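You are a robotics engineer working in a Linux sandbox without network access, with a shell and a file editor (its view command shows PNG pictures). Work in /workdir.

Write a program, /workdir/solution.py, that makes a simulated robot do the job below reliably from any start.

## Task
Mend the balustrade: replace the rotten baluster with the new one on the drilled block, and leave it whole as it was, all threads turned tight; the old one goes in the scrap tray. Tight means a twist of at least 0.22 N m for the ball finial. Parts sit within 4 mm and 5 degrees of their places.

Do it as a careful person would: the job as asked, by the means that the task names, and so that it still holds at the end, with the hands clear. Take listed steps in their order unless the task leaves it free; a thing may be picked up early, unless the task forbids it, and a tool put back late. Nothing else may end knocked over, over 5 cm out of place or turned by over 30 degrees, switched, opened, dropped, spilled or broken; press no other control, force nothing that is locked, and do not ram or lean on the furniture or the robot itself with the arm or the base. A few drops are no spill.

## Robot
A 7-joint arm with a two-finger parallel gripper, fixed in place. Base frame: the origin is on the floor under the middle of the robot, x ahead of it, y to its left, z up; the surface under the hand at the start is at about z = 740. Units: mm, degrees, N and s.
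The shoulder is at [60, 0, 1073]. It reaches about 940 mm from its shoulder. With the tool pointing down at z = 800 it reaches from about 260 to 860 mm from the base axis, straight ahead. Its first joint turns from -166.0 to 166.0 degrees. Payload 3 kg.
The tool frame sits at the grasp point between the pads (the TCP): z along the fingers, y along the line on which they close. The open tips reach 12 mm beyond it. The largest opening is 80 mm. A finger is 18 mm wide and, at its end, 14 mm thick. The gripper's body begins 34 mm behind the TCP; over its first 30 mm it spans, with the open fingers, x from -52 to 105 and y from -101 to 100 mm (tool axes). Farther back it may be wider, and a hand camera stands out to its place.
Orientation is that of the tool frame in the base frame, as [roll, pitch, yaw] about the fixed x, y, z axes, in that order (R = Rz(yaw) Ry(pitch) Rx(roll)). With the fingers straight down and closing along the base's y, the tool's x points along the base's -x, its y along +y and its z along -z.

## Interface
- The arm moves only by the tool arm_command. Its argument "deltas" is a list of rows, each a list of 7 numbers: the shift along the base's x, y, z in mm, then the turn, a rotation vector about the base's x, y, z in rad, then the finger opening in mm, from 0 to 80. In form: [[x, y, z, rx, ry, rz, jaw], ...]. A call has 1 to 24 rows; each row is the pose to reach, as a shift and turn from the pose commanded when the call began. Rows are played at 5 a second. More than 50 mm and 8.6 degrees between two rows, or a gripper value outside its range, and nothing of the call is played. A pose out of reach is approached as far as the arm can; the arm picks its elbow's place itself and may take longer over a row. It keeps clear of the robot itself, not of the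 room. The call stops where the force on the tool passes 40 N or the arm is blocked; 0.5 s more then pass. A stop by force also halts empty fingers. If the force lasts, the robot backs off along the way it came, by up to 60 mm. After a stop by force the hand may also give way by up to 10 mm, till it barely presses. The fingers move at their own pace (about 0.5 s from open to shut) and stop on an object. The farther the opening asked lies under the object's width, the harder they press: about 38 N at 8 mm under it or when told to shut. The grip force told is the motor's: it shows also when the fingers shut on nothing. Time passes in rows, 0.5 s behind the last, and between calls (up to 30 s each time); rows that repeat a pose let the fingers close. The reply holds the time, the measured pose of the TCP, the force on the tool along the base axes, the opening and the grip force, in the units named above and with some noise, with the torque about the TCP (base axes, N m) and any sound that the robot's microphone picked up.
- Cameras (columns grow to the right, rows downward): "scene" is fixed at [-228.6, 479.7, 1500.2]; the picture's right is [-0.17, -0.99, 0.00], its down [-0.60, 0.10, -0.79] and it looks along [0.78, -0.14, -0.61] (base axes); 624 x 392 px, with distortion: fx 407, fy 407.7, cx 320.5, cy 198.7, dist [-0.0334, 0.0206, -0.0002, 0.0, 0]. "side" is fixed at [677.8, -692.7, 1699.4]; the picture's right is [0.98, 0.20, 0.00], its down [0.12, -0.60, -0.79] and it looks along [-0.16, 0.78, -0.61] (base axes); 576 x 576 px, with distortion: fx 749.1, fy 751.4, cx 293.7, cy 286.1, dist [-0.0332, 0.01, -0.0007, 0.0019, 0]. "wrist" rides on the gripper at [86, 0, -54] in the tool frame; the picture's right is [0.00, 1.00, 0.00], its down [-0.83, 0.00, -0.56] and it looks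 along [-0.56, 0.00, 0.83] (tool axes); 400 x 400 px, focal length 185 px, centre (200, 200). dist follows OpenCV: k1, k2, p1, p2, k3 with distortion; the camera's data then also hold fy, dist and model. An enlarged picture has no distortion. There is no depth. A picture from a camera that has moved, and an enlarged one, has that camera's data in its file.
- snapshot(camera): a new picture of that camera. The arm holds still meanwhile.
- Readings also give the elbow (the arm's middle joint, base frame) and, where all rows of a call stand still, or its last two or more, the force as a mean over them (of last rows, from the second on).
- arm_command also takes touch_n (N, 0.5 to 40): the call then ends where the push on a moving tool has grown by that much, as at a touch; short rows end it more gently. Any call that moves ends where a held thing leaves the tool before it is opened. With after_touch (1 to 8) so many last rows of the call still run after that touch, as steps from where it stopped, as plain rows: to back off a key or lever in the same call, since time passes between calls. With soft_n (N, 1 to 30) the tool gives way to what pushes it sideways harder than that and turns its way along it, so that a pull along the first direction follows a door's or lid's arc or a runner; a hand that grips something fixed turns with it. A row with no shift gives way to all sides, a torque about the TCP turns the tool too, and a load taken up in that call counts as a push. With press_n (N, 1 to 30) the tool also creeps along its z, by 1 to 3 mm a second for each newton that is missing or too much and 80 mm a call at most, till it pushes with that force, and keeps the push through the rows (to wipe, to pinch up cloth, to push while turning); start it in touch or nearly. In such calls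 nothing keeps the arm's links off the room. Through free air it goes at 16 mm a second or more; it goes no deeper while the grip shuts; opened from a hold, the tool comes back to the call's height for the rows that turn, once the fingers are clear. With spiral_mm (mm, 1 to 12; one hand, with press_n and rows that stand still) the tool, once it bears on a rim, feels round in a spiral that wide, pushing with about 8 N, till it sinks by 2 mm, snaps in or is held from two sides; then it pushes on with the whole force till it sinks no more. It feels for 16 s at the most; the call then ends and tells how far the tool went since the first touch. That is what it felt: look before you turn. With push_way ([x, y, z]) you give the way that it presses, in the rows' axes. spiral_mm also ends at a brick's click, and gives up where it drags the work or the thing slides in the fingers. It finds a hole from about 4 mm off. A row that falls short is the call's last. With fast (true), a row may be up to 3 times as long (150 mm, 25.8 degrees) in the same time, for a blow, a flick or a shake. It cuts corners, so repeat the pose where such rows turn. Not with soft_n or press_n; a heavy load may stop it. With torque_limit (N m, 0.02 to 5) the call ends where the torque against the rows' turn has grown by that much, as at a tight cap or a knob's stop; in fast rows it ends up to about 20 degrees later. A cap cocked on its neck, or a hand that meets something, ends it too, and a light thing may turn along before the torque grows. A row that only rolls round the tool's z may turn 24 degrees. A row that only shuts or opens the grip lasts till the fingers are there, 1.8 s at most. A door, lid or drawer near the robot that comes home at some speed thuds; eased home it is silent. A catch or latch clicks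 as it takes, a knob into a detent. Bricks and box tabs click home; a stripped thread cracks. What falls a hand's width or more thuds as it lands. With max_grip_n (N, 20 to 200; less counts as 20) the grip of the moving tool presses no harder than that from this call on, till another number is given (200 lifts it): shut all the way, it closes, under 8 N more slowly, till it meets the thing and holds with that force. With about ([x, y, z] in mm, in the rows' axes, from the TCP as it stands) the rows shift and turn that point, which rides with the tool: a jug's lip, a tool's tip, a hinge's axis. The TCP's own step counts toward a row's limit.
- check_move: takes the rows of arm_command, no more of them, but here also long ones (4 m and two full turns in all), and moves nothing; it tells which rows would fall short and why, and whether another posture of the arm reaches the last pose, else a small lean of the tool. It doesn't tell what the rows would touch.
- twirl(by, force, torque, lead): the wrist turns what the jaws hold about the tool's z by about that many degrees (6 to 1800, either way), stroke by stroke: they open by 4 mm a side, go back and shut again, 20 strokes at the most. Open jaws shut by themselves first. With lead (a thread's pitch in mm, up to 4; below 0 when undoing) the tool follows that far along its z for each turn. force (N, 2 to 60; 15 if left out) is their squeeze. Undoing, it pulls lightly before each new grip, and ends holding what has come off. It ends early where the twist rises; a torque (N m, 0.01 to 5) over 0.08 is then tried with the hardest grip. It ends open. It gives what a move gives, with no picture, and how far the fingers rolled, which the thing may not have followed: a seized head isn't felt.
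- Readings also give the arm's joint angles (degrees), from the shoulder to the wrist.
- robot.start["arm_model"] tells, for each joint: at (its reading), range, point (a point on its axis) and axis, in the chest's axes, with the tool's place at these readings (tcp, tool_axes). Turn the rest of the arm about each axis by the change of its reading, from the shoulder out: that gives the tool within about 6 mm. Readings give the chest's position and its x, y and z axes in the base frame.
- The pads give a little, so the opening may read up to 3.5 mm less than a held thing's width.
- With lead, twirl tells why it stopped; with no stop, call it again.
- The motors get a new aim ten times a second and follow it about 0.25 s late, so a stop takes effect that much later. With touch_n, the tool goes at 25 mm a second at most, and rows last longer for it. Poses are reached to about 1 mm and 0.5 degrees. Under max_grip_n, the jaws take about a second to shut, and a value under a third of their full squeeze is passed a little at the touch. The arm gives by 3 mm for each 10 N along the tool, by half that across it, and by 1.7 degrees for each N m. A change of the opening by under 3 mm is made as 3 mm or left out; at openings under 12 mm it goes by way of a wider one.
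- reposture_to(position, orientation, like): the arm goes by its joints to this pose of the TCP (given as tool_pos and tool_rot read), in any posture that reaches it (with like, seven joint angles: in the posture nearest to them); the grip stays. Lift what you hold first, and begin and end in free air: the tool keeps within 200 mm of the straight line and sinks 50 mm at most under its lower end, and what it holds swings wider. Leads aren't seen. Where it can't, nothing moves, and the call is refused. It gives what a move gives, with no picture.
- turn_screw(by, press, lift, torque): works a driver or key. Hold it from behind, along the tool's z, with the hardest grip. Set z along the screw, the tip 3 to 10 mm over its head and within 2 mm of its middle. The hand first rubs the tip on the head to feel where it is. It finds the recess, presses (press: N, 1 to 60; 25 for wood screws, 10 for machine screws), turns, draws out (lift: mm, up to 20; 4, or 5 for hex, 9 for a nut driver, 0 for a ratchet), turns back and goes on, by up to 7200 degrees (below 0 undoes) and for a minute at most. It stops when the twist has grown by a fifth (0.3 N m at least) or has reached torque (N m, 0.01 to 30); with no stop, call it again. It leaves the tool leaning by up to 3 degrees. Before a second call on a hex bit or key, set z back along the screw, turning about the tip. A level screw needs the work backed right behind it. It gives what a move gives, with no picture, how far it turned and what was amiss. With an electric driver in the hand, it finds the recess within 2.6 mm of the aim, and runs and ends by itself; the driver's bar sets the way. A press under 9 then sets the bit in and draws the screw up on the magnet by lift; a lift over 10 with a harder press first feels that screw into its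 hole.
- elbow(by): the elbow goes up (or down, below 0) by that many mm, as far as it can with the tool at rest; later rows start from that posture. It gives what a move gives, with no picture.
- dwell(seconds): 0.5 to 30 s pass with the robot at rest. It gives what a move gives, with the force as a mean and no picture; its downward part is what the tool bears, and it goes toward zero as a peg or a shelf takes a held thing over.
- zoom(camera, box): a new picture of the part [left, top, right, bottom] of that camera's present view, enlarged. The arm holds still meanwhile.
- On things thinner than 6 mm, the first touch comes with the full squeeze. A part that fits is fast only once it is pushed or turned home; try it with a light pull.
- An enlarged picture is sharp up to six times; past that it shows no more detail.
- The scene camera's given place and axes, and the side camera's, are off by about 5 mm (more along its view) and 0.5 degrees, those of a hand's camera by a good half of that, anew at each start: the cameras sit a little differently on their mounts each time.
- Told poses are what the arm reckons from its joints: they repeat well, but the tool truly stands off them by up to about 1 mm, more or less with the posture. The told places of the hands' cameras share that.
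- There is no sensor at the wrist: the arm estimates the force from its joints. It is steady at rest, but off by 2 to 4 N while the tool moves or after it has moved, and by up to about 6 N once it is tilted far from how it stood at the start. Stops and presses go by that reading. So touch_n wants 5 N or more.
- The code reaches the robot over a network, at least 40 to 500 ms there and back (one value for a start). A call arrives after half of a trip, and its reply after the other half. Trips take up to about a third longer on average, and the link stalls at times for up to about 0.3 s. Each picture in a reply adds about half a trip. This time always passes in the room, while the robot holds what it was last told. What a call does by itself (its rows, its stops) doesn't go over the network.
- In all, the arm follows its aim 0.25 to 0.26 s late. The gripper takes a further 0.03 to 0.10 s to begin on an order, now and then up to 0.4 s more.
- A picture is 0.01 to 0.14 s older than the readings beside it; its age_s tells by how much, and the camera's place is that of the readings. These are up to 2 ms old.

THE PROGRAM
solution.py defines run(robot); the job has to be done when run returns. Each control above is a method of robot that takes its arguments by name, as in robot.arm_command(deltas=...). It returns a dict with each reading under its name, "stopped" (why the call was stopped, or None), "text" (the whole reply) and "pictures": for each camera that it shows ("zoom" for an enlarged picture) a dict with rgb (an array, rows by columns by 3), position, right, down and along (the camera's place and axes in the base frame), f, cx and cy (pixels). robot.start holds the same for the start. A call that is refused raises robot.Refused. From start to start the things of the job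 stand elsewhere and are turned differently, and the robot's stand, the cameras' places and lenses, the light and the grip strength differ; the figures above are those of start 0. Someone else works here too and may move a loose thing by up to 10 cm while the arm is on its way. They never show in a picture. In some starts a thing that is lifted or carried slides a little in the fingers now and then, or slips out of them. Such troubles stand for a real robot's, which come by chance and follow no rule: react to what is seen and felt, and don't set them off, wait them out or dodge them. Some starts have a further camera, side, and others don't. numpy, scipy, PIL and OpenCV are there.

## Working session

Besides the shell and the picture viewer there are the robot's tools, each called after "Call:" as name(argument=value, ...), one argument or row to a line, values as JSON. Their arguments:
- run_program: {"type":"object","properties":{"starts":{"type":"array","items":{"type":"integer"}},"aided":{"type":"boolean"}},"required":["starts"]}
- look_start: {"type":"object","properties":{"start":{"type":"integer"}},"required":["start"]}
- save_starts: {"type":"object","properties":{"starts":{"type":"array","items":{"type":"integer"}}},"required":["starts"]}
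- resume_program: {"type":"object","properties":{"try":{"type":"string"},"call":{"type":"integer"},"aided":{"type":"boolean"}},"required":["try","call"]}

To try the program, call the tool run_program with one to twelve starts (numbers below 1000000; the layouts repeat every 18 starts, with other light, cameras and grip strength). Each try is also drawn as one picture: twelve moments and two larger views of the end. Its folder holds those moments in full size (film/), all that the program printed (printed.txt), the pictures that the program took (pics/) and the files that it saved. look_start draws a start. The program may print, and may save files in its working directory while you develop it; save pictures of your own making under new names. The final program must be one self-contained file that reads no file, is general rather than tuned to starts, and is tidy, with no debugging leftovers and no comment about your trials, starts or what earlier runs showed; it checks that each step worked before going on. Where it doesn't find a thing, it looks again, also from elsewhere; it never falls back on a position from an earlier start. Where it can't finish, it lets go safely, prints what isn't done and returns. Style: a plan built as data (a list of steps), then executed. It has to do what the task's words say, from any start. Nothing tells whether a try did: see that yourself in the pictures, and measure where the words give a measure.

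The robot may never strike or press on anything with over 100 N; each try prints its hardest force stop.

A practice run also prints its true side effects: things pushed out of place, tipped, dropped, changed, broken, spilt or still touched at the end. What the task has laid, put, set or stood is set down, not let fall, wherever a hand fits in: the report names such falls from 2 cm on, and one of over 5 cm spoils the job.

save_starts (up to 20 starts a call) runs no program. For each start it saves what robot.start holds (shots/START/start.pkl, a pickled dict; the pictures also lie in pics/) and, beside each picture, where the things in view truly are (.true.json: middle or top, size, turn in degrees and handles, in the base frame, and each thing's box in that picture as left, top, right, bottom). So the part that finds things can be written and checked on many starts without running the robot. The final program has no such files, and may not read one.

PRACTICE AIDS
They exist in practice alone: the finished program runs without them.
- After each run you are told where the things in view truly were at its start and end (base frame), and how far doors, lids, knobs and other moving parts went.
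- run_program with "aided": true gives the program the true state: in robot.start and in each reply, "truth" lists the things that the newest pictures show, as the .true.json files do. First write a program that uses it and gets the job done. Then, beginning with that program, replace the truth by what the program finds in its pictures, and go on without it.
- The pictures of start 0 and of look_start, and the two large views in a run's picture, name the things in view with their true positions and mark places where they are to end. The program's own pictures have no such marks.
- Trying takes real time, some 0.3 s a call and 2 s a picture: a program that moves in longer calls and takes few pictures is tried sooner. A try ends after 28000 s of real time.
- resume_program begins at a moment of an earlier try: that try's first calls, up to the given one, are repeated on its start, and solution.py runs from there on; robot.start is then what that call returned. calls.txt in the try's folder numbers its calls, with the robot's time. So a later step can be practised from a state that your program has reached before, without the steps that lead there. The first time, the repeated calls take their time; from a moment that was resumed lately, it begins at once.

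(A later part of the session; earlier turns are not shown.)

View /workdir/dev/m.png

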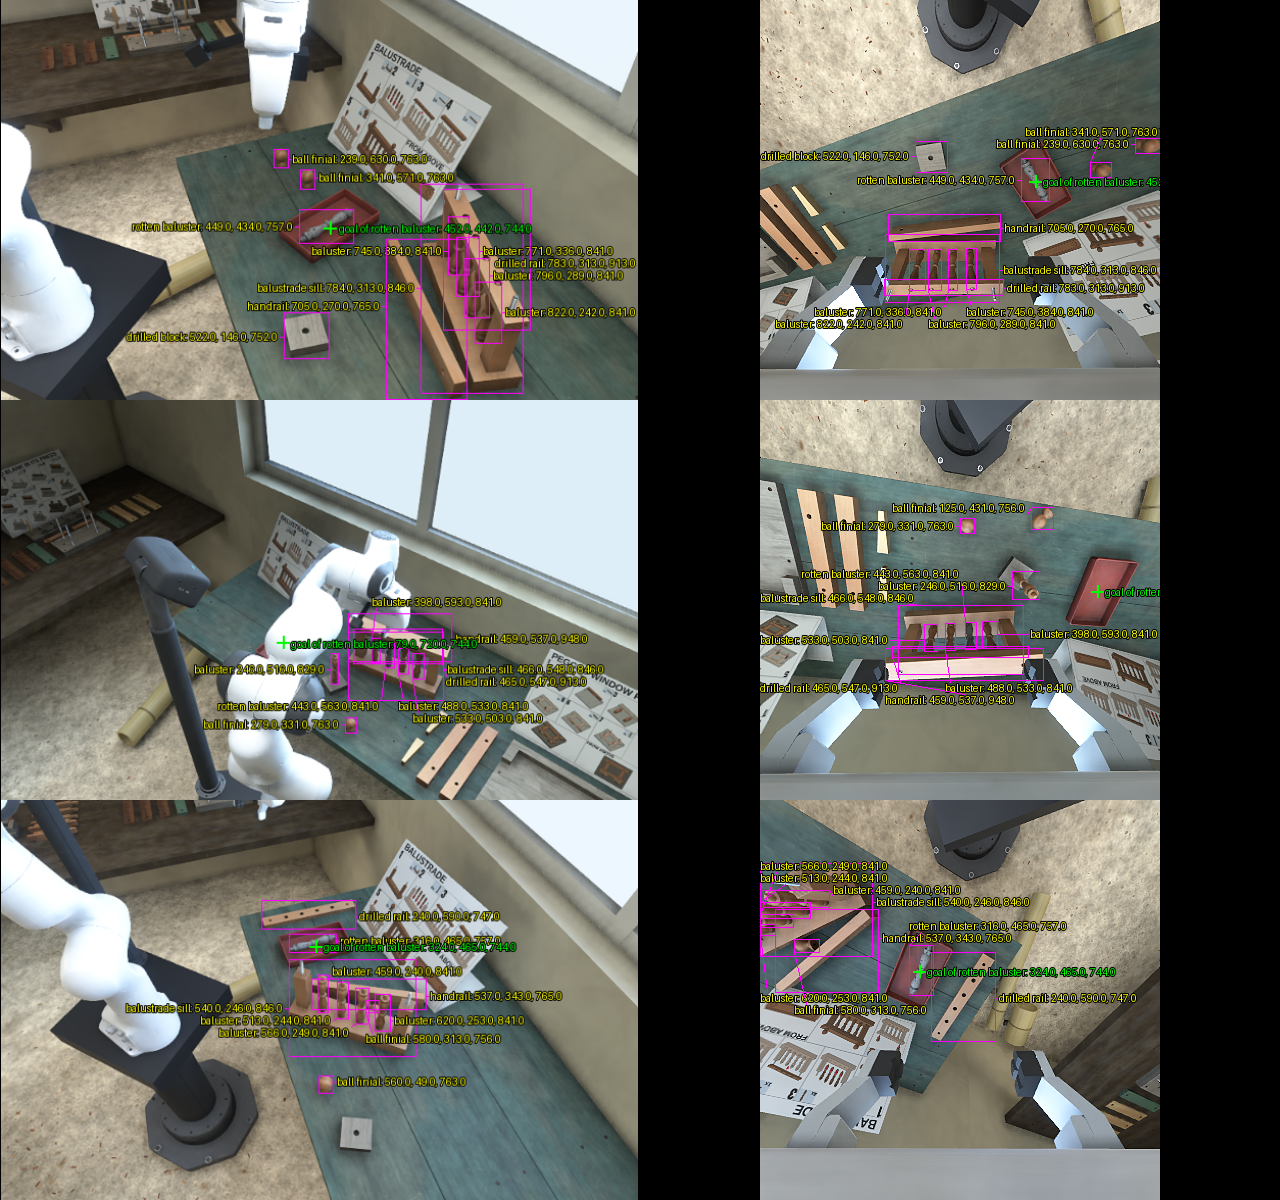

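```bash
cd /workdir && wc -l src/*.py && cat src/10_geometry.py src/20_parts.py
```

```text
  259 src/10_geometry.py
   98 src/20_parts.py
  207 src/30_vision.py
  124 src/40_search.py
  265 src/50_arm.py
  263 src/60_job.py
  422 src/70_skills.py
  172 src/90_plan.py
 1810 total
import copy
import functools
import itertools
import math

import cv2
import numpy as np
from scipy import ndimage
from scipy.spatial import cKDTree
from scipy.spatial.transform import Rotation

# ---------------------------------------------------------------- geometry

UP = np.array([0.0, 0.0, 1.0])
TOOL_DOWN = np.diag([-1.0, 1.0, -1.0])
SHOULDER = np.array([60.0, 0.0, 1073.0])
BENCH_Z = 740.0


def vec(*xyz):
    return np.array(xyz, float)


def unit(v):
    return v / max(np.linalg.norm(v), 1e-9)


def wrap(angle, middle=0.0, period=360.0):
    return (angle - middle + period / 2) % period - period / 2 + middle


def heading(angle):
    return vec(math.cos(math.radians(angle)), math.sin(math.radians(angle)), 0)


def bearing(v):
    return math.degrees(math.atan2(v[1], v[0]))


def azimuth(point):
    return bearing(point - SHOULDER)


def around_robot(side, radius, z=BENCH_Z):
    return SHOULDER * [1, 1, 0] + radius * heading(side) + z * UP


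def turn(rotvec):
    return Rotation.from_rotvec(rotvec).as_matrix()


def yawed(angle):
    return turn(UP * math.radians(angle))


def tipped(angle):
    return turn([math.radians(angle), 0, 0])


def swing(a, b):
    """The smallest rotation that takes direction a to direction b."""
    axis = np.cross(a, b)
    return turn(unit(axis) * math.atan2(np.linalg.norm(axis), a @ b))


def angle_between(a, b):
    return math.degrees(math.atan2(np.linalg.norm(np.cross(a, b)), a @ b))


class Box:
    """A block with rounded edges."""

    def __init__(self, low, high, rounding=0.5):
        self.low, self.high, self.rounding = vec(*low), vec(*high), rounding

    def edges(self, eye, spacing):
        middle, half = (self.low + self.high) / 2, (self.high - self.low) / 2
        core = half - self.rounding
        eye, axes, found = eye - middle, np.eye(3), []
        for k in range(3):
            i, j = (k + 1) % 3, (k + 2) % 3
            count = max(2, int(2 * half[k] / spacing))
            run = np.outer(np.linspace(-1, 1, count) * max(core[k] - 2, 0), axes[k])
            for si in (-1, 1):
                for sj in (-1, 1):
                    facing = int(si * eye[i] > half[i]) + int(sj * eye[j] > half[j])
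                    if facing == 0:
                        continue
                    corner = si * core[i] * axes[i] + sj * core[j] * axes[j]
                    out = unit(si * axes[i] + sj * axes[j])
                    if facing == 1:
                        normal = unit(np.cross(axes[k], eye - corner))
                        out = normal * np.sign(normal @ out)
                    weight = 1.0 if facing == 1 else 0.5 / max(1.0, self.rounding)
                    found.append(edge_rows(middle + corner + self.rounding * out + run, axes[k], weight))
        return found

    def blocks(self, points, eye):
        inset = 0.3 + 0.35 * self.rounding
        ray = eye - points
        ray[np.abs(ray) < 1e-9] = 1e-9
        a, b = (self.low + inset - points) / ray, (self.high - inset - points) / ray
        enter, leave = np.minimum(a, b).max(1), np.maximum(a, b).min(1)
        return (leave > np.maximum(enter, 0)) & (enter < 1)

    def distance(self, points):
        """How far points lie outside the block; below zero inside it."""
        out = np.maximum(self.low - points, points - self.high)
        return np.linalg.norm(np.maximum(out, 0), axis=1) + np.minimum(out.max(1), 0)

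    def fill(self, spacing):
        lines = [np.linspace(a, b, int((b - a) / spacing) + 2) for a, b in zip(self.low, self.high)]
        return np.stack(np.meshgrid(*lines), -1).reshape(-1, 3)


class Pan(Box):
    """A shallow open box; it hides nothing that lies in it."""

    def blocks(self, points, eye):
        return np.zeros(len(points), bool)


class Lathe:
    """A turned solid about an upright axis; the profile lists (radius, height) from the foot up."""

    def __init__(self, profile, x=0.0):
        self.profile, self.origin = np.array(profile, float), vec(x, 0, 0)

    def edges(self, eye, spacing):
        eye = eye - self.origin
        rho, towards = math.hypot(eye[0], eye[1]) + 1e-9, math.atan2(eye[1], eye[0])
        rings = np.vstack([[0, self.profile[0, 1]], self.profile, [0, self.profile[-1, 1]]])
        steps = np.diff(rings, axis=0)
        lengths = np.linalg.norm(steps, axis=1)
        normals = np.c_[steps[:, 1], -steps[:, 0]] / lengths[:, None]
        found = []
        for (r, z), (dr, dz), (nr, nz), length in zip(rings, steps, normals, lengths):
            cosine = (r - nz * (eye[2] - z) / nr) / rho if nr > 1e-6 else 2
            if abs(cosine) < 1:
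                count = max(1, round(length / spacing))
                s = (np.arange(count) + 0.5) / count
                for phi in (towards + math.acos(cosine), towards - math.acos(cosine)):
                    out = vec(math.cos(phi), math.sin(phi), 0)
                    points = np.outer(r + s * dr, out) + np.outer(z + s * dz, UP)
                    found.append(edge_rows(self.origin + points, unit(dr * out + dz * UP), 1.0))
        for (r, z), below, above in zip(rings[1:-1], normals, normals[1:]):
            if below[0] * above[1] - below[1] * above[0] <= 0:
                continue
            phi = np.linspace(0, 2 * math.pi, max(10, int(2 * math.pi * r / spacing)), endpoint=False)
            seen = sum((n[0] * (rho * np.cos(phi) - r) + n[1] * (eye[2] - z) > 0) * 1 for n in (below, above))
            weight = np.where(seen == 1, 1.0, np.where((seen == 2) & (below @ above < 0.4), 0.5, 0.0))
            found.append(circle_rows(self.origin + z * UP, r, phi + towards, weight)[weight > 0])
        return found

    def blocks(self, points, eye):
        start, ray = points - self.origin, eye - points
        a = (ray[:, :2] ** 2).sum(1) + 1e-9
        b = (ray[:, :2] * start[:, :2]).sum(1)
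        root = b * b - a * ((start[:, :2] ** 2).sum(1) - self.profile[:, 0].max() ** 2)
        hit = np.zeros(len(points), bool)
        near = np.flatnonzero(root > 0)
        ends = np.clip((-b[near, None] + np.sqrt(root[near, None]) * [-1, 1]) / a[near, None], 0, 1)
        s = ends[:, :1] + np.diff(ends) * np.linspace(0, 1, 24)
        path = start[near, None] + s[..., None] * ray[near, None]
        radius = np.interp(path[..., 2], self.profile[:, 1], self.profile[:, 0], left=0, right=0)
        inside = (path[..., 2] > self.profile[0, 1] + 0.2) & (path[..., 2] < self.profile[-1, 1] - 0.2)
        hit[near] = (inside & (np.hypot(path[..., 0], path[..., 1]) < radius - 0.3)).any(1)
        return hit

    def fill(self, spacing):
        heights = np.linspace(self.profile[0, 1], self.profile[-1, 1], int(np.ptp(self.profile[:, 1]) / spacing) + 2)
        radii = np.interp(heights, self.profile[:, 1], self.profile[:, 0])
        ring = np.array([heading(a) for a in range(0, 360, 45)] + [vec(0, 0, 0)])
        return self.origin + np.concatenate([r * ring + z * UP for r, z in zip(radii, heights)])


class Bound(Lathe):
    """A rough hull of a thing whose outline is not used."""

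    def edges(self, eye, spacing):
        return []


class Hole:
    """The mouth of a drilled hole in a face that looks up (side 1) or down (side -1)."""

    def __init__(self, x, z, radius, side=1):
        self.centre, self.radius, self.side = vec(x, 0, z), radius, side

    def edges(self, eye, spacing):
        if (eye[2] - self.centre[2]) * self.side <= 0:
            return []
        return [circle_rows(self.centre, self.radius, np.linspace(0, 2 * math.pi, 20, endpoint=False), 1.0)]

    def blocks(self, points, eye):
        return np.zeros(len(points), bool)

    def fill(self, spacing):
        return self.centre[None]


def edge_rows(points, tangents, weights):
    """Edge samples as rows of point, tangent and weight."""
    rows = np.empty((len(points), 7))
    rows[:, :3], rows[:, 3:6], rows[:, 6] = points, tangents, weights
    return rows


def circle_rows(centre, radius, phi, weights):
    c, s = np.cos(phi), np.sin(phi)
    return edge_rows(centre + radius * np.c_[c, s, 0 * c], np.c_[-s, c, 0 * c], weights)


class Body:
    """A rigid thing: solids in its own frame, with that frame's origin and axes in the base frame."""

    def __init__(self, name, solids, origin=(0, 0, 0), axes=None, tint="wood"):
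        self.name, self.solids, self.tint = name, solids, tint
        self.origin, self.axes = vec(*origin), np.eye(3) if axes is None else axes

    def at(self, origin, axes):
        return Body(self.name, self.solids, origin, axes, self.tint)

    def world(self, local):
        return self.origin + np.asarray(local, float) @ self.axes.T

    def local(self, world):
        return (world - self.origin) @ self.axes

    def pose(self):
        return self.origin.copy(), self.axes.copy()

    def put(self, origin, axes):
        self.origin, self.axes = origin.copy(), axes.copy()

    def yaw(self):
        return bearing(self.axes[:, 0])

    def tilt(self):
        return angle_between(self.axes[:, 2], UP)

    def edges(self, eye, spacing):
        eye = self.local(eye)
        rows = np.vstack([np.zeros((0, 7))] + [e for s in self.solids for e in s.edges(eye, spacing)])
        return edge_rows(self.world(rows[:, :3]), rows[:, 3:6] @ self.axes.T, rows[:, 6])

    def blocks(self, points, eye):
        points, eye = self.local(points), self.local(eye)
        return np.any([s.blocks(points, eye) for s in self.solids], axis=0)

    def fill(self, spacing):
        return self.world(np.vstack([s.fill(spacing) for s in self.solids]))


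def move_together(bodies, pivot, shift, rotation):
    for body in bodies:
        body.put(pivot + shift + rotation @ (body.origin - pivot), rotation @ body.axes)


# ---------------------------------------------------------------- the parts (mm)

STUD_X = (-135.0, 135.0)
SOCKET_X = (-81.0, -27.0, 27.0, 81.0)
SILL_TOP, POST_TOP, STUD_TOP = 36.0, 166.0, 211.0
SHOULDER_Z, TIP_Z = 65.0, 77.5          # a baluster's shoulders and tenon tips, from its middle
FINIAL_FOOT = 28.6                      # from the middle of the ball down to the finial's foot
THREAD_PITCH, THREAD_DEPTH = 1.25, 7.5
BLOCK_TOP, TRAY_FLOOR = 24.0, 4.0
HALF_TURN = np.arange(0, 180, 7.5)

HALF_BALUSTER = [(11.2, 1.2), (10.5, 2.6), (7, 6.4), (8.2, 16), (13, 41), (12.3, 47.4), (8.2, 53.2), (11.4, 56.2),
                 (11.4, SHOULDER_Z), (6.1, SHOULDER_Z + 0.01), (6.1, 71), (5.4, 73.5), (3.5, TIP_Z)]


class Kind:
    """A sort of part: its solids, and how it is gripped.

    grip: from its origin up to the grip; width: between the pads; opening: of the fingers on their way to it;
    depth: of its seat; tilts: the angles at which it may come to rest after a fall, lying flat first.
    """

    def __init__(self, solids, tint="wood", grip=0.0, width=0.0, opening=0.0, depth=0.0, tilts=(90, 0)):
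        self.solids, self.tint, self.tilts = solids, tint, tilts
        self.grip, self.width, self.opening, self.depth = grip, width, opening, depth
        self.round = isinstance(solids[0], Lathe)
        self.points = np.vstack([solid.fill(5) for solid in solids])
        self.hull = Box(self.points.min(0), self.points.max(0))

    def height(self, tilt):
        """How high its origin is over what it rests on, when it is tipped by this angle."""
        return -(self.points @ tipped(tilt).T)[:, 2].min()


STUDS = {x: Lathe([(4, POST_TOP), (4, STUD_TOP - 2), (2.9, STUD_TOP)], x) for x in STUD_X}
SOCKETS = {x: Hole(x, SILL_TOP, 6.5) for x in SOCKET_X}
SILL = Kind([Box((-165, -42.5, 0), (165, 42.5, SILL_TOP)), *STUDS.values(), *SOCKETS.values()]
            + [Box((x - 17, -17, SILL_TOP), (x + 17, 17, POST_TOP)) for x in STUD_X])
BALUSTER = Kind([Lathe([(r, -z) for r, z in HALF_BALUSTER[::-1]] + HALF_BALUSTER)],
                grip=51, width=24.5, opening=42, depth=12.5, tilts=(90, 72, 50, 25))
DRILLED_RAIL = Kind([Box((-160, -19, -7), (160, 19, 7))]
                    + [Hole(x, 7, 5) for x in STUD_X] + [Hole(x, 7, 6.5) for x in SOCKET_X],
                    grip=8, width=38, opening=62, depth=45)
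HANDRAIL = Kind([Box((-172.5, -25, -11), (172.5, 25, 11), 2.0)] + [Hole(x, 11, 5) for x in STUD_X],
                grip=4, width=50, opening=74, depth=31)
FINIAL = Kind([Lathe([(15, -FINIAL_FOOT), (15, -23.8), (7.5, -17.1), (8.2, -14.8), (13.5, -10.2), (16.7, -3.1),
                      (17, 2.9), (13.7, 11.2), (8, 15.6), (2.3, 17.1)])],
              width=33.5, opening=52, depth=2, tilts=(86, 0))
BLOCK = Kind([Bound([(48, 0), (48, BLOCK_TOP)])], tint="grey")
TRAY = Kind([Pan((-59, -104, 0), (59, 104, 29), 1.5)], tint="red")


class Part(Body):
    """A thing of the job.

    base is the part that carries it and home its place on the sill; slack is how many degrees a finial is undone.
    """

    def __init__(self, name, kind, home=None):
        super().__init__(name, kind.solids, tint=kind.tint)
        self.kind, self.home, self.base, self.slack = kind, home, None, 0.0

    def set_on(self, base, place):
        self.base = base
        self.put(base.world(place), base.axes)

    def lies(self):
        return self.tilt() > 12

    def turns(self):
        """The turns about the upright that make the part look different."""
        if not self.kind.round:
            return HALF_TURN
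        return np.r_[HALF_TURN, HALF_TURN + 180] if self.lies() else [0.0]

    def upright_lean(self, grip):
        """The lean at which the tool, once it holds the part in this grip, has it upright."""
        head = self.axes[:, 2] * (-1 if self.kind is BALUSTER and self.local(grip.position)[2] < 0 else 1)
        return grip.lean - math.degrees(math.atan2(-head @ heading(grip.yaw), head[2]))

    def is_righted_by(self, grip):
        """Whether the hand, from this grip, can turn the part upright and still stay off the bench."""
        return -68 < self.upright_lean(grip) < 48 and abs(grip.axes[:, 1] @ self.axes[:, 2]) < 0.2

    def opening(self):
        """How wide the fingers are on their way to the part; a lying finial may be taken end to end."""
        return self.kind.opening + 12 * (self.kind is FINIAL and self.lies())

    def grip_point(self):
        return self.world(self.kind.grip * UP)

    def guides(self):
        """The studs or the socket that the part goes onto."""
        if not self.kind.round:
            return list(STUDS.values())
        return [{**STUDS, **SOCKETS}[self.home[0]]]
```

```bash
cd /workdir && cat src/50_arm.py
```

```text
# ---------------------------------------------------------------- the arm

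MAX_STRETCH = 706.0


class Trouble(Exception):
    """A step did not work out."""


class Pose:
    """A place of the tool. At zero angles the fingers point down; lean tips them along the yaw."""

    def __init__(self, position, yaw, lean=0.0, roll=0.0):
        self.position, self.yaw, self.lean, self.roll = vec(*position), yaw, lean, roll
        self.angles = vec(yaw, lean, roll)
        self.axes = Rotation.from_euler("ZYX", [yaw, -lean, roll], degrees=True).as_matrix() @ TOOL_DOWN

    @staticmethod
    def of(position, axes, near_yaw=None):
        """The pose with these axes; of its yaws, the one within the wrist's range or nearest near_yaw."""
        yaw, pitch, roll = Rotation.from_matrix(axes @ TOOL_DOWN).as_euler("ZYX", degrees=True)
        return Pose(position, wrap(yaw, azimuth(position) + 45 if near_yaw is None else near_yaw), -pitch, roll)

    def shifted(self, shift):
        return Pose(self.position + shift, *self.angles)

    def at_height(self, z):
        return self.shifted((z - self.position[2]) * UP)

    def backed(self, distance):
        return self.shifted(-distance * self.axes[:, 2])

    def line_to(self, goal, step, angle_step=8.0):
        shift, change = goal.position - self.position, goal.angles - self.angles
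        count = max(1, math.ceil(np.linalg.norm(shift) / step), math.ceil(np.linalg.norm(change) / angle_step))
        return [Pose(self.position + t * shift, *(self.angles + t * change)) for t in np.arange(1, count + 1) / count]

    def wrist(self):
        """The middle of the wrist, and the way from the tool's axis to it."""
        along = self.axes[:, 2]
        behind = self.position - 207 * along
        inward = unit(np.cross(along, np.cross(SHOULDER - behind, along)))
        return behind + 88 * inward, inward

    def stretch(self):
        return np.linalg.norm(self.wrist()[0] - SHOULDER)

    def forearm(self):
        """The forearm's direction, with the elbow up."""
        span = self.wrist()[0] - SHOULDER
        length = np.linalg.norm(span)
        dip = math.acos(np.clip((392.8 ** 2 + length ** 2 - 326.6 ** 2) / (2 * 392.8 * length), -1, 1)) + 0.21
        return turn(dip * unit(np.cross(UP, span))) @ span / length

    def strain(self):
        """0 where the arm takes this pose with ease; it grows near the limits of its joints."""
        stretch, forearm = self.stretch(), self.forearm()
        across = unit(np.cross(UP, self.wrist()[0] - SHOULDER))
        bend = math.degrees(math.asin(np.cross(forearm, self.axes[:, 2]) @ across)) if forearm[2] < -0.3 else 90
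        twist = abs(self.yaw - azimuth(self.position) - 45)
        return (4 * max(0, stretch - MAX_STRETCH + 4) + max(0, 320 - stretch) + max(0, 10 - bend)
                + 4 * max(0, -15 - bend) + 4 * max(0, twist - 142))

    def within_reach(self):
        """This pose, drawn in or pushed out as far as the arm needs."""
        pose, outward = self, heading(azimuth(self.position))
        for _ in range(100):
            stretch = pose.stretch()
            if 300 <= stretch <= MAX_STRETCH:
                break
            pose = pose.shifted(outward * (5 if stretch < 300 else -5))
        return pose


def finger_boxes(opening, sizes):
    return [Box((-x, min(side * (opening / 2 + y) for y in ys), z0), (x, max(side * (opening / 2 + y) for y in ys), z1))
            for side in (-1, 1) for x, ys, (z0, z1) in sizes]


def hand_in_view(position, axes, opening):
    """What of the gripper hides things from its own camera."""
    fingers = finger_boxes(opening, [(11, (-1.5, 16), (-14, 14)), (13, (3, 24), (-24, -5)), (14, (8, 34), (-40, -16))])
    return Body("hand", [Box((-40, -110, -110), (17, 110, -33))] + fingers, position, axes)


def arm_bodies(pose, opening):
    """Fingers, gripper with camera, wrist and forearm as blocks, to keep them clear of things."""
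    (wrist, inward), forearm, along = pose.wrist(), pose.forearm(), pose.axes[:, 2]
    across = unit(np.cross(UP, forearm))
    fingers = finger_boxes(opening, [(9, (0, 14), (-18, 12)), (11, (0, 24), (-34, -18))])
    gripper = [Box((-52, -101, -110), (35, 101, -34)), Box((30, -30, -100), (108, 30, -34)),
               Box((-70, -70, -260), (70, 70, -110))]
    return [Body("fingers", fingers, pose.position, pose.axes), Body("gripper", gripper, pose.position, pose.axes),
            Body("wrist", [Box((-130, -125, -60), (55, 125, 55))], wrist, np.c_[inward, np.cross(along, inward), along]),
            Body("forearm", [Box((-250, -125, -55), (0, 125, 55))], wrist,
                 np.c_[forearm, across, np.cross(forearm, across)])]


class Arm:
    """Moves the tool. aim is the commanded pose, tool the measured one.

    A held part goes with the tool; lost is a part that has slipped out and is still to be found.
    """

    def __init__(self, robot):
        self.robot, self.held, self.hold, self.lost, self.pick_lean = robot, None, None, None, 0.0
        self.read(robot.start, azimuth(vec(*robot.start["tool_pos"])) - robot.start["joint angles"][6])
        self.aim, self.jaw = self.tool, min(self.opening, 80.0)

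    def read(self, reply, near_yaw):
        axes = Rotation.from_euler("xyz", reply["tool_rot"], degrees=True).as_matrix()
        self.tool = Pose.of(vec(*reply["tool_pos"]), axes, near_yaw)
        self.force, self.twist = vec(*reply["ft_force"]), reply["torque"][2]
        self.opening, self.joints = reply["gripper_width"], vec(*reply["joint angles"])
        if self.held:
            self.held.put(*self.carried(self.tool))

    def note(self, reply, goal):
        """Take in the reply to a move. Returns why the arm stopped short of goal, or None."""
        self.read(reply, azimuth(vec(*reply["tool_pos"])) + 45)
        stopped = reply["stopped"]
        off = np.linalg.norm(self.tool.position - goal.position)
        if not stopped and (off > 4 + np.linalg.norm(self.force) / 3 or abs(self.tool.yaw - goal.yaw) > 4):
            stopped = "the pose was not reached"
        self.aim = self.tool if stopped else goal
        if self.held and (self.opening < self.held.kind.width - 8.8 or "left the tool" in (stopped or "")):
            self.lost, self.held = self.held, None
            raise Trouble(f"the {self.lost.name} slipped out")
        return stopped

    def rows(self, poses):
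        return [[*map(float, pose.position - self.aim.position),
                 *map(float, Rotation.from_matrix(pose.axes @ self.aim.axes.T).as_rotvec()), float(self.jaw)]
                for pose in poses]

    def play(self, poses, **options):
        """Go through the poses. Returns why the arm stopped short, or None."""
        for first in range(0, len(poses), 24):
            batch = poses[first:first + 24]
            stopped = self.note(self.robot.arm_command(deltas=self.rows(batch), **options), batch[-1])
            if stopped:
                return stopped
        return None

    def reaches(self, poses):
        """Whether the joints can go through these poses from where they are."""
        some = poses[::-math.ceil(len(poses) / 24)][::-1]
        return "fall short" not in self.robot.check_move(deltas=self.rows(some))["text"]

    def drift(self):
        """How far the first joint has turned away from the hand; that swings the elbow aside."""
        return wrap(self.joints[0] - azimuth(self.tool.wrist()[0]))

    def straighten(self):
        """Bring the elbow back up, bit by bit. The hand needs free air around it."""
        for _ in range(4):
            drift = self.drift()
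            if abs(drift) < 15:
                return
            like = self.joints - min(1, 45 / abs(drift)) * vec(drift, 0, self.joints[2], 0, 0, 0, 0)
            angles = Rotation.from_matrix(self.aim.axes).as_euler("xyz", degrees=True)
            try:
                reply = self.robot.reposture_to(position=self.aim.position.tolist(), orientation=angles.tolist(),
                                                like=like.tolist())
            except self.robot.Refused:
                return
            self.note(reply, self.aim)

    def follow(self, poses):
        stopped = self.play(poses)
        if stopped:
            raise Trouble(f"the arm was stopped ({stopped})")

    def move(self, goal, step=20.0, angle_step=8.0):
        self.follow(self.aim.line_to(goal, step, angle_step))

    def feel(self, goal, force=7.0):
        """Move slowly to goal, the last bit slowest. Returns whether something is in the way."""
        for _ in range(4):
            poses, start = [self.aim] + self.aim.line_to(goal, 8.0, 4.0), self.tool.position
            if not self.play(poses[1:-1] + poses[-2].line_to(goal, 2.0), touch_n=force):
                return False
            if min(np.linalg.norm(self.tool.position - place) for place in (start, goal.position)) < 4:
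                break
        return True

    def pull(self, distance):
        """Lift lightly. Returns whether the hand came up with no more than the weight of a part in it."""
        start, weight = self.aim, self.force[2]
        if not self.feel(start.shifted(distance * UP), 9) and self.force[2] > weight - 11:
            return True
        self.feel(start, 12)
        return False

    def set_jaw(self, opening, **options):
        if abs(opening - self.jaw) > 1 or options:
            self.jaw = opening
            self.play([self.aim], **options)

    def take_hold(self, part):
        """From now on the part goes with the tool, as it lies to it now."""
        self.held = part
        self.hold = (part.origin - self.tool.position) @ self.tool.axes, self.tool.axes.T @ part.axes

    def pick_up(self, part):
        self.take_hold(part)
        self.pick_lean = self.tool.lean

    def let_go(self, opening):
        self.held = None
        self.set_jaw(opening)

    def carried(self, pose):
        """Where the held part is with the tool at pose."""
        return pose.position + pose.axes @ self.hold[0], pose.axes @ self.hold[1]

    def pose_for(self, origin, yaw, tilt=0.0):
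        """The pose at about this yaw that has the held part at origin: upright, or its foot tipped along the yaw."""
        head = self.hold[1][:, 2]
        axes = Pose(origin, yaw, tilt + math.degrees(math.atan2(-head[0], -head[2]))).axes
        axes = swing(axes @ head, -Pose(origin, yaw, tilt).axes[:, 2]) @ axes
        return Pose.of(origin - axes @ self.hold[0], axes, yaw)

    def pose_lying(self, place, yaw):
        """The pose at about this yaw that has the held part lying on place, much as it was picked up."""
        kind, axes = self.held.kind, Pose(place, yaw, self.pick_lean).axes
        head = axes @ self.hold[1][:, 2]
        axes = swing(head, -Pose(place, bearing(-head), kind.tilts[0]).axes[:, 2]) @ axes
        return Pose.of(place + kind.height(kind.tilts[0]) * UP - axes @ self.hold[0], axes, yaw)


class Eyes:
    """Takes the pictures."""

    def __init__(self, robot, arm):
        self.robot, self.arm = robot, arm
        self.cameras = {name: Camera() for name in robot.start["pictures"]}
        self.first = [self.view(name, picture) for name, picture in robot.start["pictures"].items()]
        for view in self.first:
            view.camera.learn_bench([view])

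    def view(self, name, picture):
        tool = self.arm.tool
        hand = [hand_in_view(tool.position, tool.axes, self.arm.opening)] if name == "wrist" else []
        return View(picture, self.cameras[name], hand)

    def snapshot(self, name):
        return self.view(name, self.robot.snapshot(camera=name)["pictures"][name])

    def close_up(self, bodies):
        """The wrist camera's picture of the bodies, enlarged as far as they fit."""
        tool = self.arm.tool
        points = np.vstack([body.fill(30) for body in bodies]) - tool.position
        local = (points @ tool.axes - [86, 0, -54]) @ np.array([[0, 1, 0], [-0.83, 0, -0.56], [-0.56, 0, 0.83]]).T
        depth = np.maximum(local[:, 2:], 20)
        pixels, margin = 200 + 185 * local[:, :2] / depth, 185 * 20 / depth
        low, high = np.clip((pixels - margin).min(0), 0, 400), np.clip((pixels + margin).max(0), 0, 400)
        size = int(max(100, *(high - low)))
        if size > 320:
            return self.snapshot("wrist")
        left, top = (int(v) for v in np.clip((low + high - size) / 2, 0, 400 - size))
        reply = self.robot.zoom(camera="wrist", box=[left, top, left + size, top + size])
        return self.view("wrist", reply["pictures"]["zoom"])
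```

```bash
cd /workdir && cat src/60_job.py
```

```text
# ---------------------------------------------------------------- finding things and getting about

TRAVEL_HEIGHT = 285.0       # over the bench, for the lowest point of the hand and its load
GOOD_FIT = 0.55
LEVEL = (0.3, 0.3)          # how far, in degrees, a standing thing may be off the level


class Workplace:
    """The things on the bench as the cameras show them, and safe ways among them."""

    def __init__(self, robot):
        self.arm = Arm(robot)
        self.eyes = Eyes(robot, self.arm)
        self.sill, self.tray, self.block = Part("sill", SILL), Part("tray", TRAY), Part("block", BLOCK)
        self.balusters = [Part("baluster", BALUSTER, vec(x, 0, SILL_TOP + SHOULDER_Z)) for x in SOCKET_X]
        self.parts = {part.name: part for part in (
            Part("drilled rail", DRILLED_RAIL, vec(0, 0, POST_TOP + 7)),
            Part("handrail", HANDRAIL, vec(0, 0, POST_TOP + 25)),
            Part("first finial", FINIAL, vec(STUD_X[0], 0, POST_TOP + 36 + FINIAL_FOOT)),
            Part("second finial", FINIAL, vec(STUD_X[1], 0, POST_TOP + 36 + FINIAL_FOOT)))}
        self.things = [self.sill] + self.balusters + list(self.parts.values())
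        self.sill.origin = vec(*Bench.MIDDLE[:2], BENCH_Z)
        for part in self.things[1:]:
            part.set_on(self.sill, part.home)
        self.bench, self.views, self.cloud = None, [], {}

    def group(self, part):
        """The parts that stand and move together with this one, the carrying one first."""
        base = part.base or part
        return [base] + [thing for thing in self.things if thing.base is base]

    def besides(self, parts):
        return [thing for thing in self.things if thing not in parts]

    def obstacles(self, ignore):
        things = self.besides(list(ignore) + [self.arm.held])
        for thing in things:
            if thing not in self.cloud:
                self.cloud[thing] = thing.local(thing.fill(10))
        return np.vstack([thing.world(self.cloud[thing]) for thing in things]
                         + ([self.bench.points] if self.bench else []))

    def moving_bodies(self, pose, opening):
        held = self.arm.held
        return arm_bodies(pose, opening) + ([Body(held.name, [held.kind.hull], *self.arm.carried(pose))] if held else [])

    def gaps(self, pose, points, opening=None):
        """How far, up to 40 mm, the fingers, gripper, wrist, forearm and load stay from the points and the bench."""
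        points, gaps = points[np.abs(points[:, :2] - pose.position[:2]).max(1) < 420], []
        for body in self.moving_bodies(pose, self.arm.jaw if opening is None else opening):
            lowest = body.fill(999)[:, 2].min()
            near = body.local(points[points[:, 2] > lowest - 40])
            over_bench = 4 * (lowest - BENCH_Z) if body.name in ("gripper", "wrist", "forearm") else 40.0
            gaps.append(min(40.0, over_bench, *(box.distance(near).min() for box in body.solids if len(near))))
        return np.array(gaps)

    def worth(self, pose, points, opening=None):
        """How good a pose is to grip or let go in, with the way to it."""
        gap = min(self.gaps(pose.backed(back), points, opening)[:4].min() for back in (0, 65))
        return min(gap, 3 * gap) - pose.strain()

    def way_up(self, pose, points):
        """Where the hand has to go from pose so that it can rise without brushing or hooking anything."""
        wanted, choices = np.minimum(self.gaps(pose, points), 14) - 2, []
        ways = [-pose.axes[:, 2]] + [heading(angle) for angle in range(0, 360, 45)]
        for shift in [0 * UP] + [length * way for length in (30, 70, 120) for way in ways]:
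            via = pose.shifted(shift)
            top = via.shifted(max(0, BENCH_Z + TRAVEL_HEIGHT - via.position[2]) * UP)
            lack = max(0, via.strain() - pose.strain() - 2) + max(
                0, *((wanted - self.gaps(p, points)).max() for p in pose.line_to(via, 15) + via.line_to(top, 15)))
            choices.append((lack + 0.03 * np.linalg.norm(shift), via))
            if lack == 0:
                break
        return min(choices, key=lambda choice: choice[0])[1]

    def route(self, goal):
        """The poses that lead to goal: straight if that is short and clear, else over the top of all things."""
        start, points = self.arm.aim, self.obstacles([])
        if np.linalg.norm((goal.position - start.position)[:2]) < 160:
            straight = start.line_to(goal, 20.0)
            wanted = np.minimum(np.minimum(self.gaps(start, points), self.gaps(goal, points)), 22) - 3
            if all((self.gaps(pose, points) >= wanted).all() for pose in straight):
                return straight
        hang = max(pose.position[2] - body.fill(999)[:, 2].min()
                   for pose in start.line_to(goal, 999, 15) + [start] for body in self.moving_bodies(pose, 80))
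        out, back = self.way_up(start, points), self.way_up(goal, points)
        ends = [vec(azimuth(p.position), np.linalg.norm((p.position - SHOULDER)[:2]),
                    max(p.position[2], BENCH_Z + TRAVEL_HEIGHT + hang), *p.angles) for p in (out, back)]
        poses = start.line_to(out, 10.0)
        for t in np.linspace(0, 1, 2 + int(abs(ends[1][0] - ends[0][0]) / 20)):
            side, radius, z, *angles = ends[0] + t * (ends[1] - ends[0])
            way = Pose(around_robot(side, radius, z), *angles).within_reach()
            poses += [pose.within_reach() for pose in poses[-1].line_to(way, 40.0)]
        return poses + poses[-1].line_to(back, 20.0) + back.line_to(goal, 10.0)

    def hop(self, goal):
        self.arm.follow(self.route(goal))

    def travel(self, goal):
        """Go to goal; an elbow that has drifted aside is first put right, at a reach that suits the shoulder."""
        arm = self.arm
        if abs(arm.drift()) > 40:
            radius = 400 if arm.joints[1] < 0 else 640
            self.hop(Pose(around_robot(azimuth(arm.aim.position), radius, BENCH_Z + 480), arm.aim.yaw).within_reach())
            arm.straighten()
        self.hop(goal)

    def choose(self, options):
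        """Of options (merit, poses to go through, ...), the best one that the joints allow."""
        options = sorted(options, key=lambda option: -option[0])
        for option in options[:20] if len(options) > 1 else []:
            merit, poses = option[:2]
            if merit > options[0][0] - 25 and self.arm.reaches(self.route(poses[0]) + poses[1:]):
                return option
        return options[0]

    def look_from_above(self, point, height, twist=0.0):
        """Bring the wrist camera this high over the bench and have it face point."""
        yaw = azimuth(point) + twist
        position = point * [1, 1, 0] + (BENCH_Z + height) * UP
        self.travel(Pose(position - 0.25 * (position[2] - point[2]) * heading(yaw), yaw, -8).within_reach())

    def seek(self, views, parts, reach, turns, enough=GOOD_FIT):
        """Search for parts around their present place. Returns whether they were found; else they stay."""
        poses = [part.pose() for part in parts]
        if search(views, parts, self.besides(parts), reach, turns, count=8) > enough:
            return True
        for part, pose in zip(parts, poses):
            part.put(*pose)
        return False

    def confirm(self, views, parts, spread, axes=np.eye(3)):
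        """Fit parts near their present place. Returns whether they were seen there; else they stay."""
        poses = [part.pose() for part in parts]
        if fit(views, parts, self.things, spread, axes) > GOOD_FIT:
            return True
        for part, pose in zip(parts, poses):
            part.put(*pose)
        return False

    def locate(self, part):
        """Look where a part is now, searching from other places if need be. Returns whether it had moved."""
        before = part.fill(999)
        group = sorted(self.group(part), key=lambda thing: thing is self.block)
        views = [self.eyes.close_up(group)]
        found = self.confirm(views, group, (5, 5, 0.5, 0, 0, 10 if part.kind is FINIAL and part.lies() else 1.5))
        if found and part.base is self.sill:
            found = self.confirm(views, [part], (1.5, 1.5, 0.5, *LEVEL, 0.5))
        if found:
            return np.abs(part.fill(999) - before).max() > 8
        turns = np.arange(-45, 46, 5.0) if len(group[0].turns()) > 1 else [0.0]
        for twist in (None, 0, 90, -90):
            if twist is not None:
                self.look_from_above(part.origin, 400, twist)
            if self.seek([self.eyes.snapshot("wrist")], group, 140, turns):
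                return True
        if part in self.parts.values():
            self.find_anew(part)
        elif not self.seek(self.sweep(0) + self.sweep(90), group, 600, turns):
            raise Trouble(f"the {part.name} is not to be seen")
        return True

    def seats(self, part):
        """How a part could sit on its seat after a fall, also halfway down: the carrying part, place and axes."""
        home, depth = part.home, part.kind.depth
        if part.kind is FINIAL:
            return [(self.sill, home + THREAD_DEPTH * UP, np.eye(3))]
        if part.kind is BALUSTER:
            on_block = (self.block, (BLOCK_TOP + SHOULDER_Z) * UP, np.eye(3))
            return [(self.sill, home, np.eye(3)), on_block] if home is not None else [on_block]
        ends = np.linspace(0, depth, 5)
        return [(self.sill, home + (a + b) / 2 * UP, turn([0, (a - b) / np.ptp(STUD_X), 0])) for a in ends for b in ends]

    def find_rest(self, views, part, reach):
        """Put a part where and how it matches the pictures best. Returns the share of its outline seen there."""
        below, found = part.origin * [1, 1, 0] + self.sill.origin[2] * UP, []

        def rate(base, spread):
            seen = fit(views, [part], self.things, spread)
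            found.append((seen + 0.5 * tint_share(views, part, self.things, part.tint), seen, base, part.pose()))

        for base, place, axes in self.seats(part):
            part.put(base.world(place), base.axes @ axes)
            rate(base, (2, 2, 3, 1, 1, 1))
        for tilt in part.kind.tilts:
            for level in (0, SILL_TOP) if part.kind.round else (0,):
                part.put(below + (level + part.kind.height(tilt)) * UP, tipped(tilt))
                if search(views, [part], self.besides([part]), reach, part.turns(), count=8):
                    rate(None, (3, 3, 4, *(LEVEL if tilt in (0, part.kind.tilts[0]) else (8, 8)), 4))
        _, seen, part.base, pose = max(found, key=lambda entry: entry[0])
        part.put(*pose)
        return seen

    def find_anew(self, part):
        """Find a part that has fallen or been moved: back in a seat, or wherever it has come to rest."""
        last, views = part.pose(), []
        for twists, reach in (((-40, 50), 200), ((140, -90), 350), ((), 1100)):
            for twist in twists:
                self.look_from_above(last[0] * [1, 1, 0] + BENCH_Z * UP, 420, twist)
                views.append(self.eyes.snapshot("wrist"))
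            views += [] if twists else self.sweep(0) + self.sweep(90)
            part.base = None
            self.confirm(views, self.group(self.sill), (5, 5, 0.5, 0, 0, 1.5))
            if self.find_rest(views, part, reach) > GOOD_FIT - 0.15:
                closer = []
                for twist in (-70, 30, 130):
                    self.look_from_above(part.origin, 330, twist)
                    closer.append(self.eyes.close_up([part]))
                if self.find_rest(closer, part, 40) > GOOD_FIT:
                    return
            part.put(*last)
        raise Trouble(f"the {part.name} is not to be found")

    def sweep(self, twist):
        """Wrist pictures along that stretch of the bench which lies within reach."""
        sides = np.arange(-150, 151, 5.0)
        ring = np.array([[around_robot(side, radius) for side in sides] for radius in range(400, 751, 25)])
        bench = np.max([view.tint_at("bench", ring, view.clear_of([]))[0] for view in self.eyes.first], axis=0)
        sides = np.r_[sides[bench.sum(0) > 3], azimuth(self.sill.origin)]
        views = []
        for side in np.linspace(sides.min() + 10, sides.max() - 10, 2 + int(np.ptp(sides) / 50)):
            self.look_from_above(around_robot(side, 680), 470, twist)
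            views.append(self.eyes.snapshot("wrist"))
        return views

    def find_balustrade(self):
        """Find the balustrade, and set the wrist camera right by looking at it from several sides."""
        frame, views = self.group(self.sill), self.eyes.first
        for twist in (0, 90, None):
            move_together(frame, self.sill.origin, (Bench.MIDDLE - self.sill.origin) * [1, 1, 0], np.eye(3))
            if self.seek(views, frame, 800, HALF_TURN, enough=0.3):
                self.look_from_above(self.sill.origin + 130 * UP, 480)
                self.views = [self.eyes.snapshot("wrist")]
                if self.seek(self.views, frame, 140, np.arange(-20, 21, 5.0)):
                    break
            if twist is None:
                raise Trouble("the balustrade was not found")
            views = self.sweep(twist)
        for twist in (140, 30, -80):
            self.look_from_above(self.sill.origin + 130 * UP, 350, twist)
            self.views.append(self.eyes.snapshot("wrist"))
        if fit(self.views, frame, [], (4, 4, 1.5, 0.1, 0.1, 1), camera=self.eyes.cameras["wrist"]) < GOOD_FIT:
            raise Trouble("the balustrade does not look as it should")

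    def survey(self):
        """Find the tray and the new baluster, the free places on the bench, and what is in the way."""
        new = self.parts["new baluster"] = Part("new baluster", BALUSTER)
        self.block.origin = self.tray.origin = vec(*Bench.MIDDLE[:2], self.sill.origin[2])
        new.set_on(self.block, (BLOCK_TOP + SHOULDER_Z) * UP)
        missing = [([self.tray], HALF_TURN), ([new, self.block], [0.0])]
        for twist in (0, 90, -60):
            self.views += self.sweep(twist)
            self.eyes.cameras["wrist"].learn_bench(self.views)
            for parts, turns in list(missing):
                if self.seek(self.views, parts, 800, turns):
                    self.things += parts
                    missing.remove((parts, turns))
            if not missing:
                self.bench = Bench(self.views, self.things, self.sill.origin[2])
                return
        raise Trouble(f"the {missing[0][0][0].name} was not found")
```

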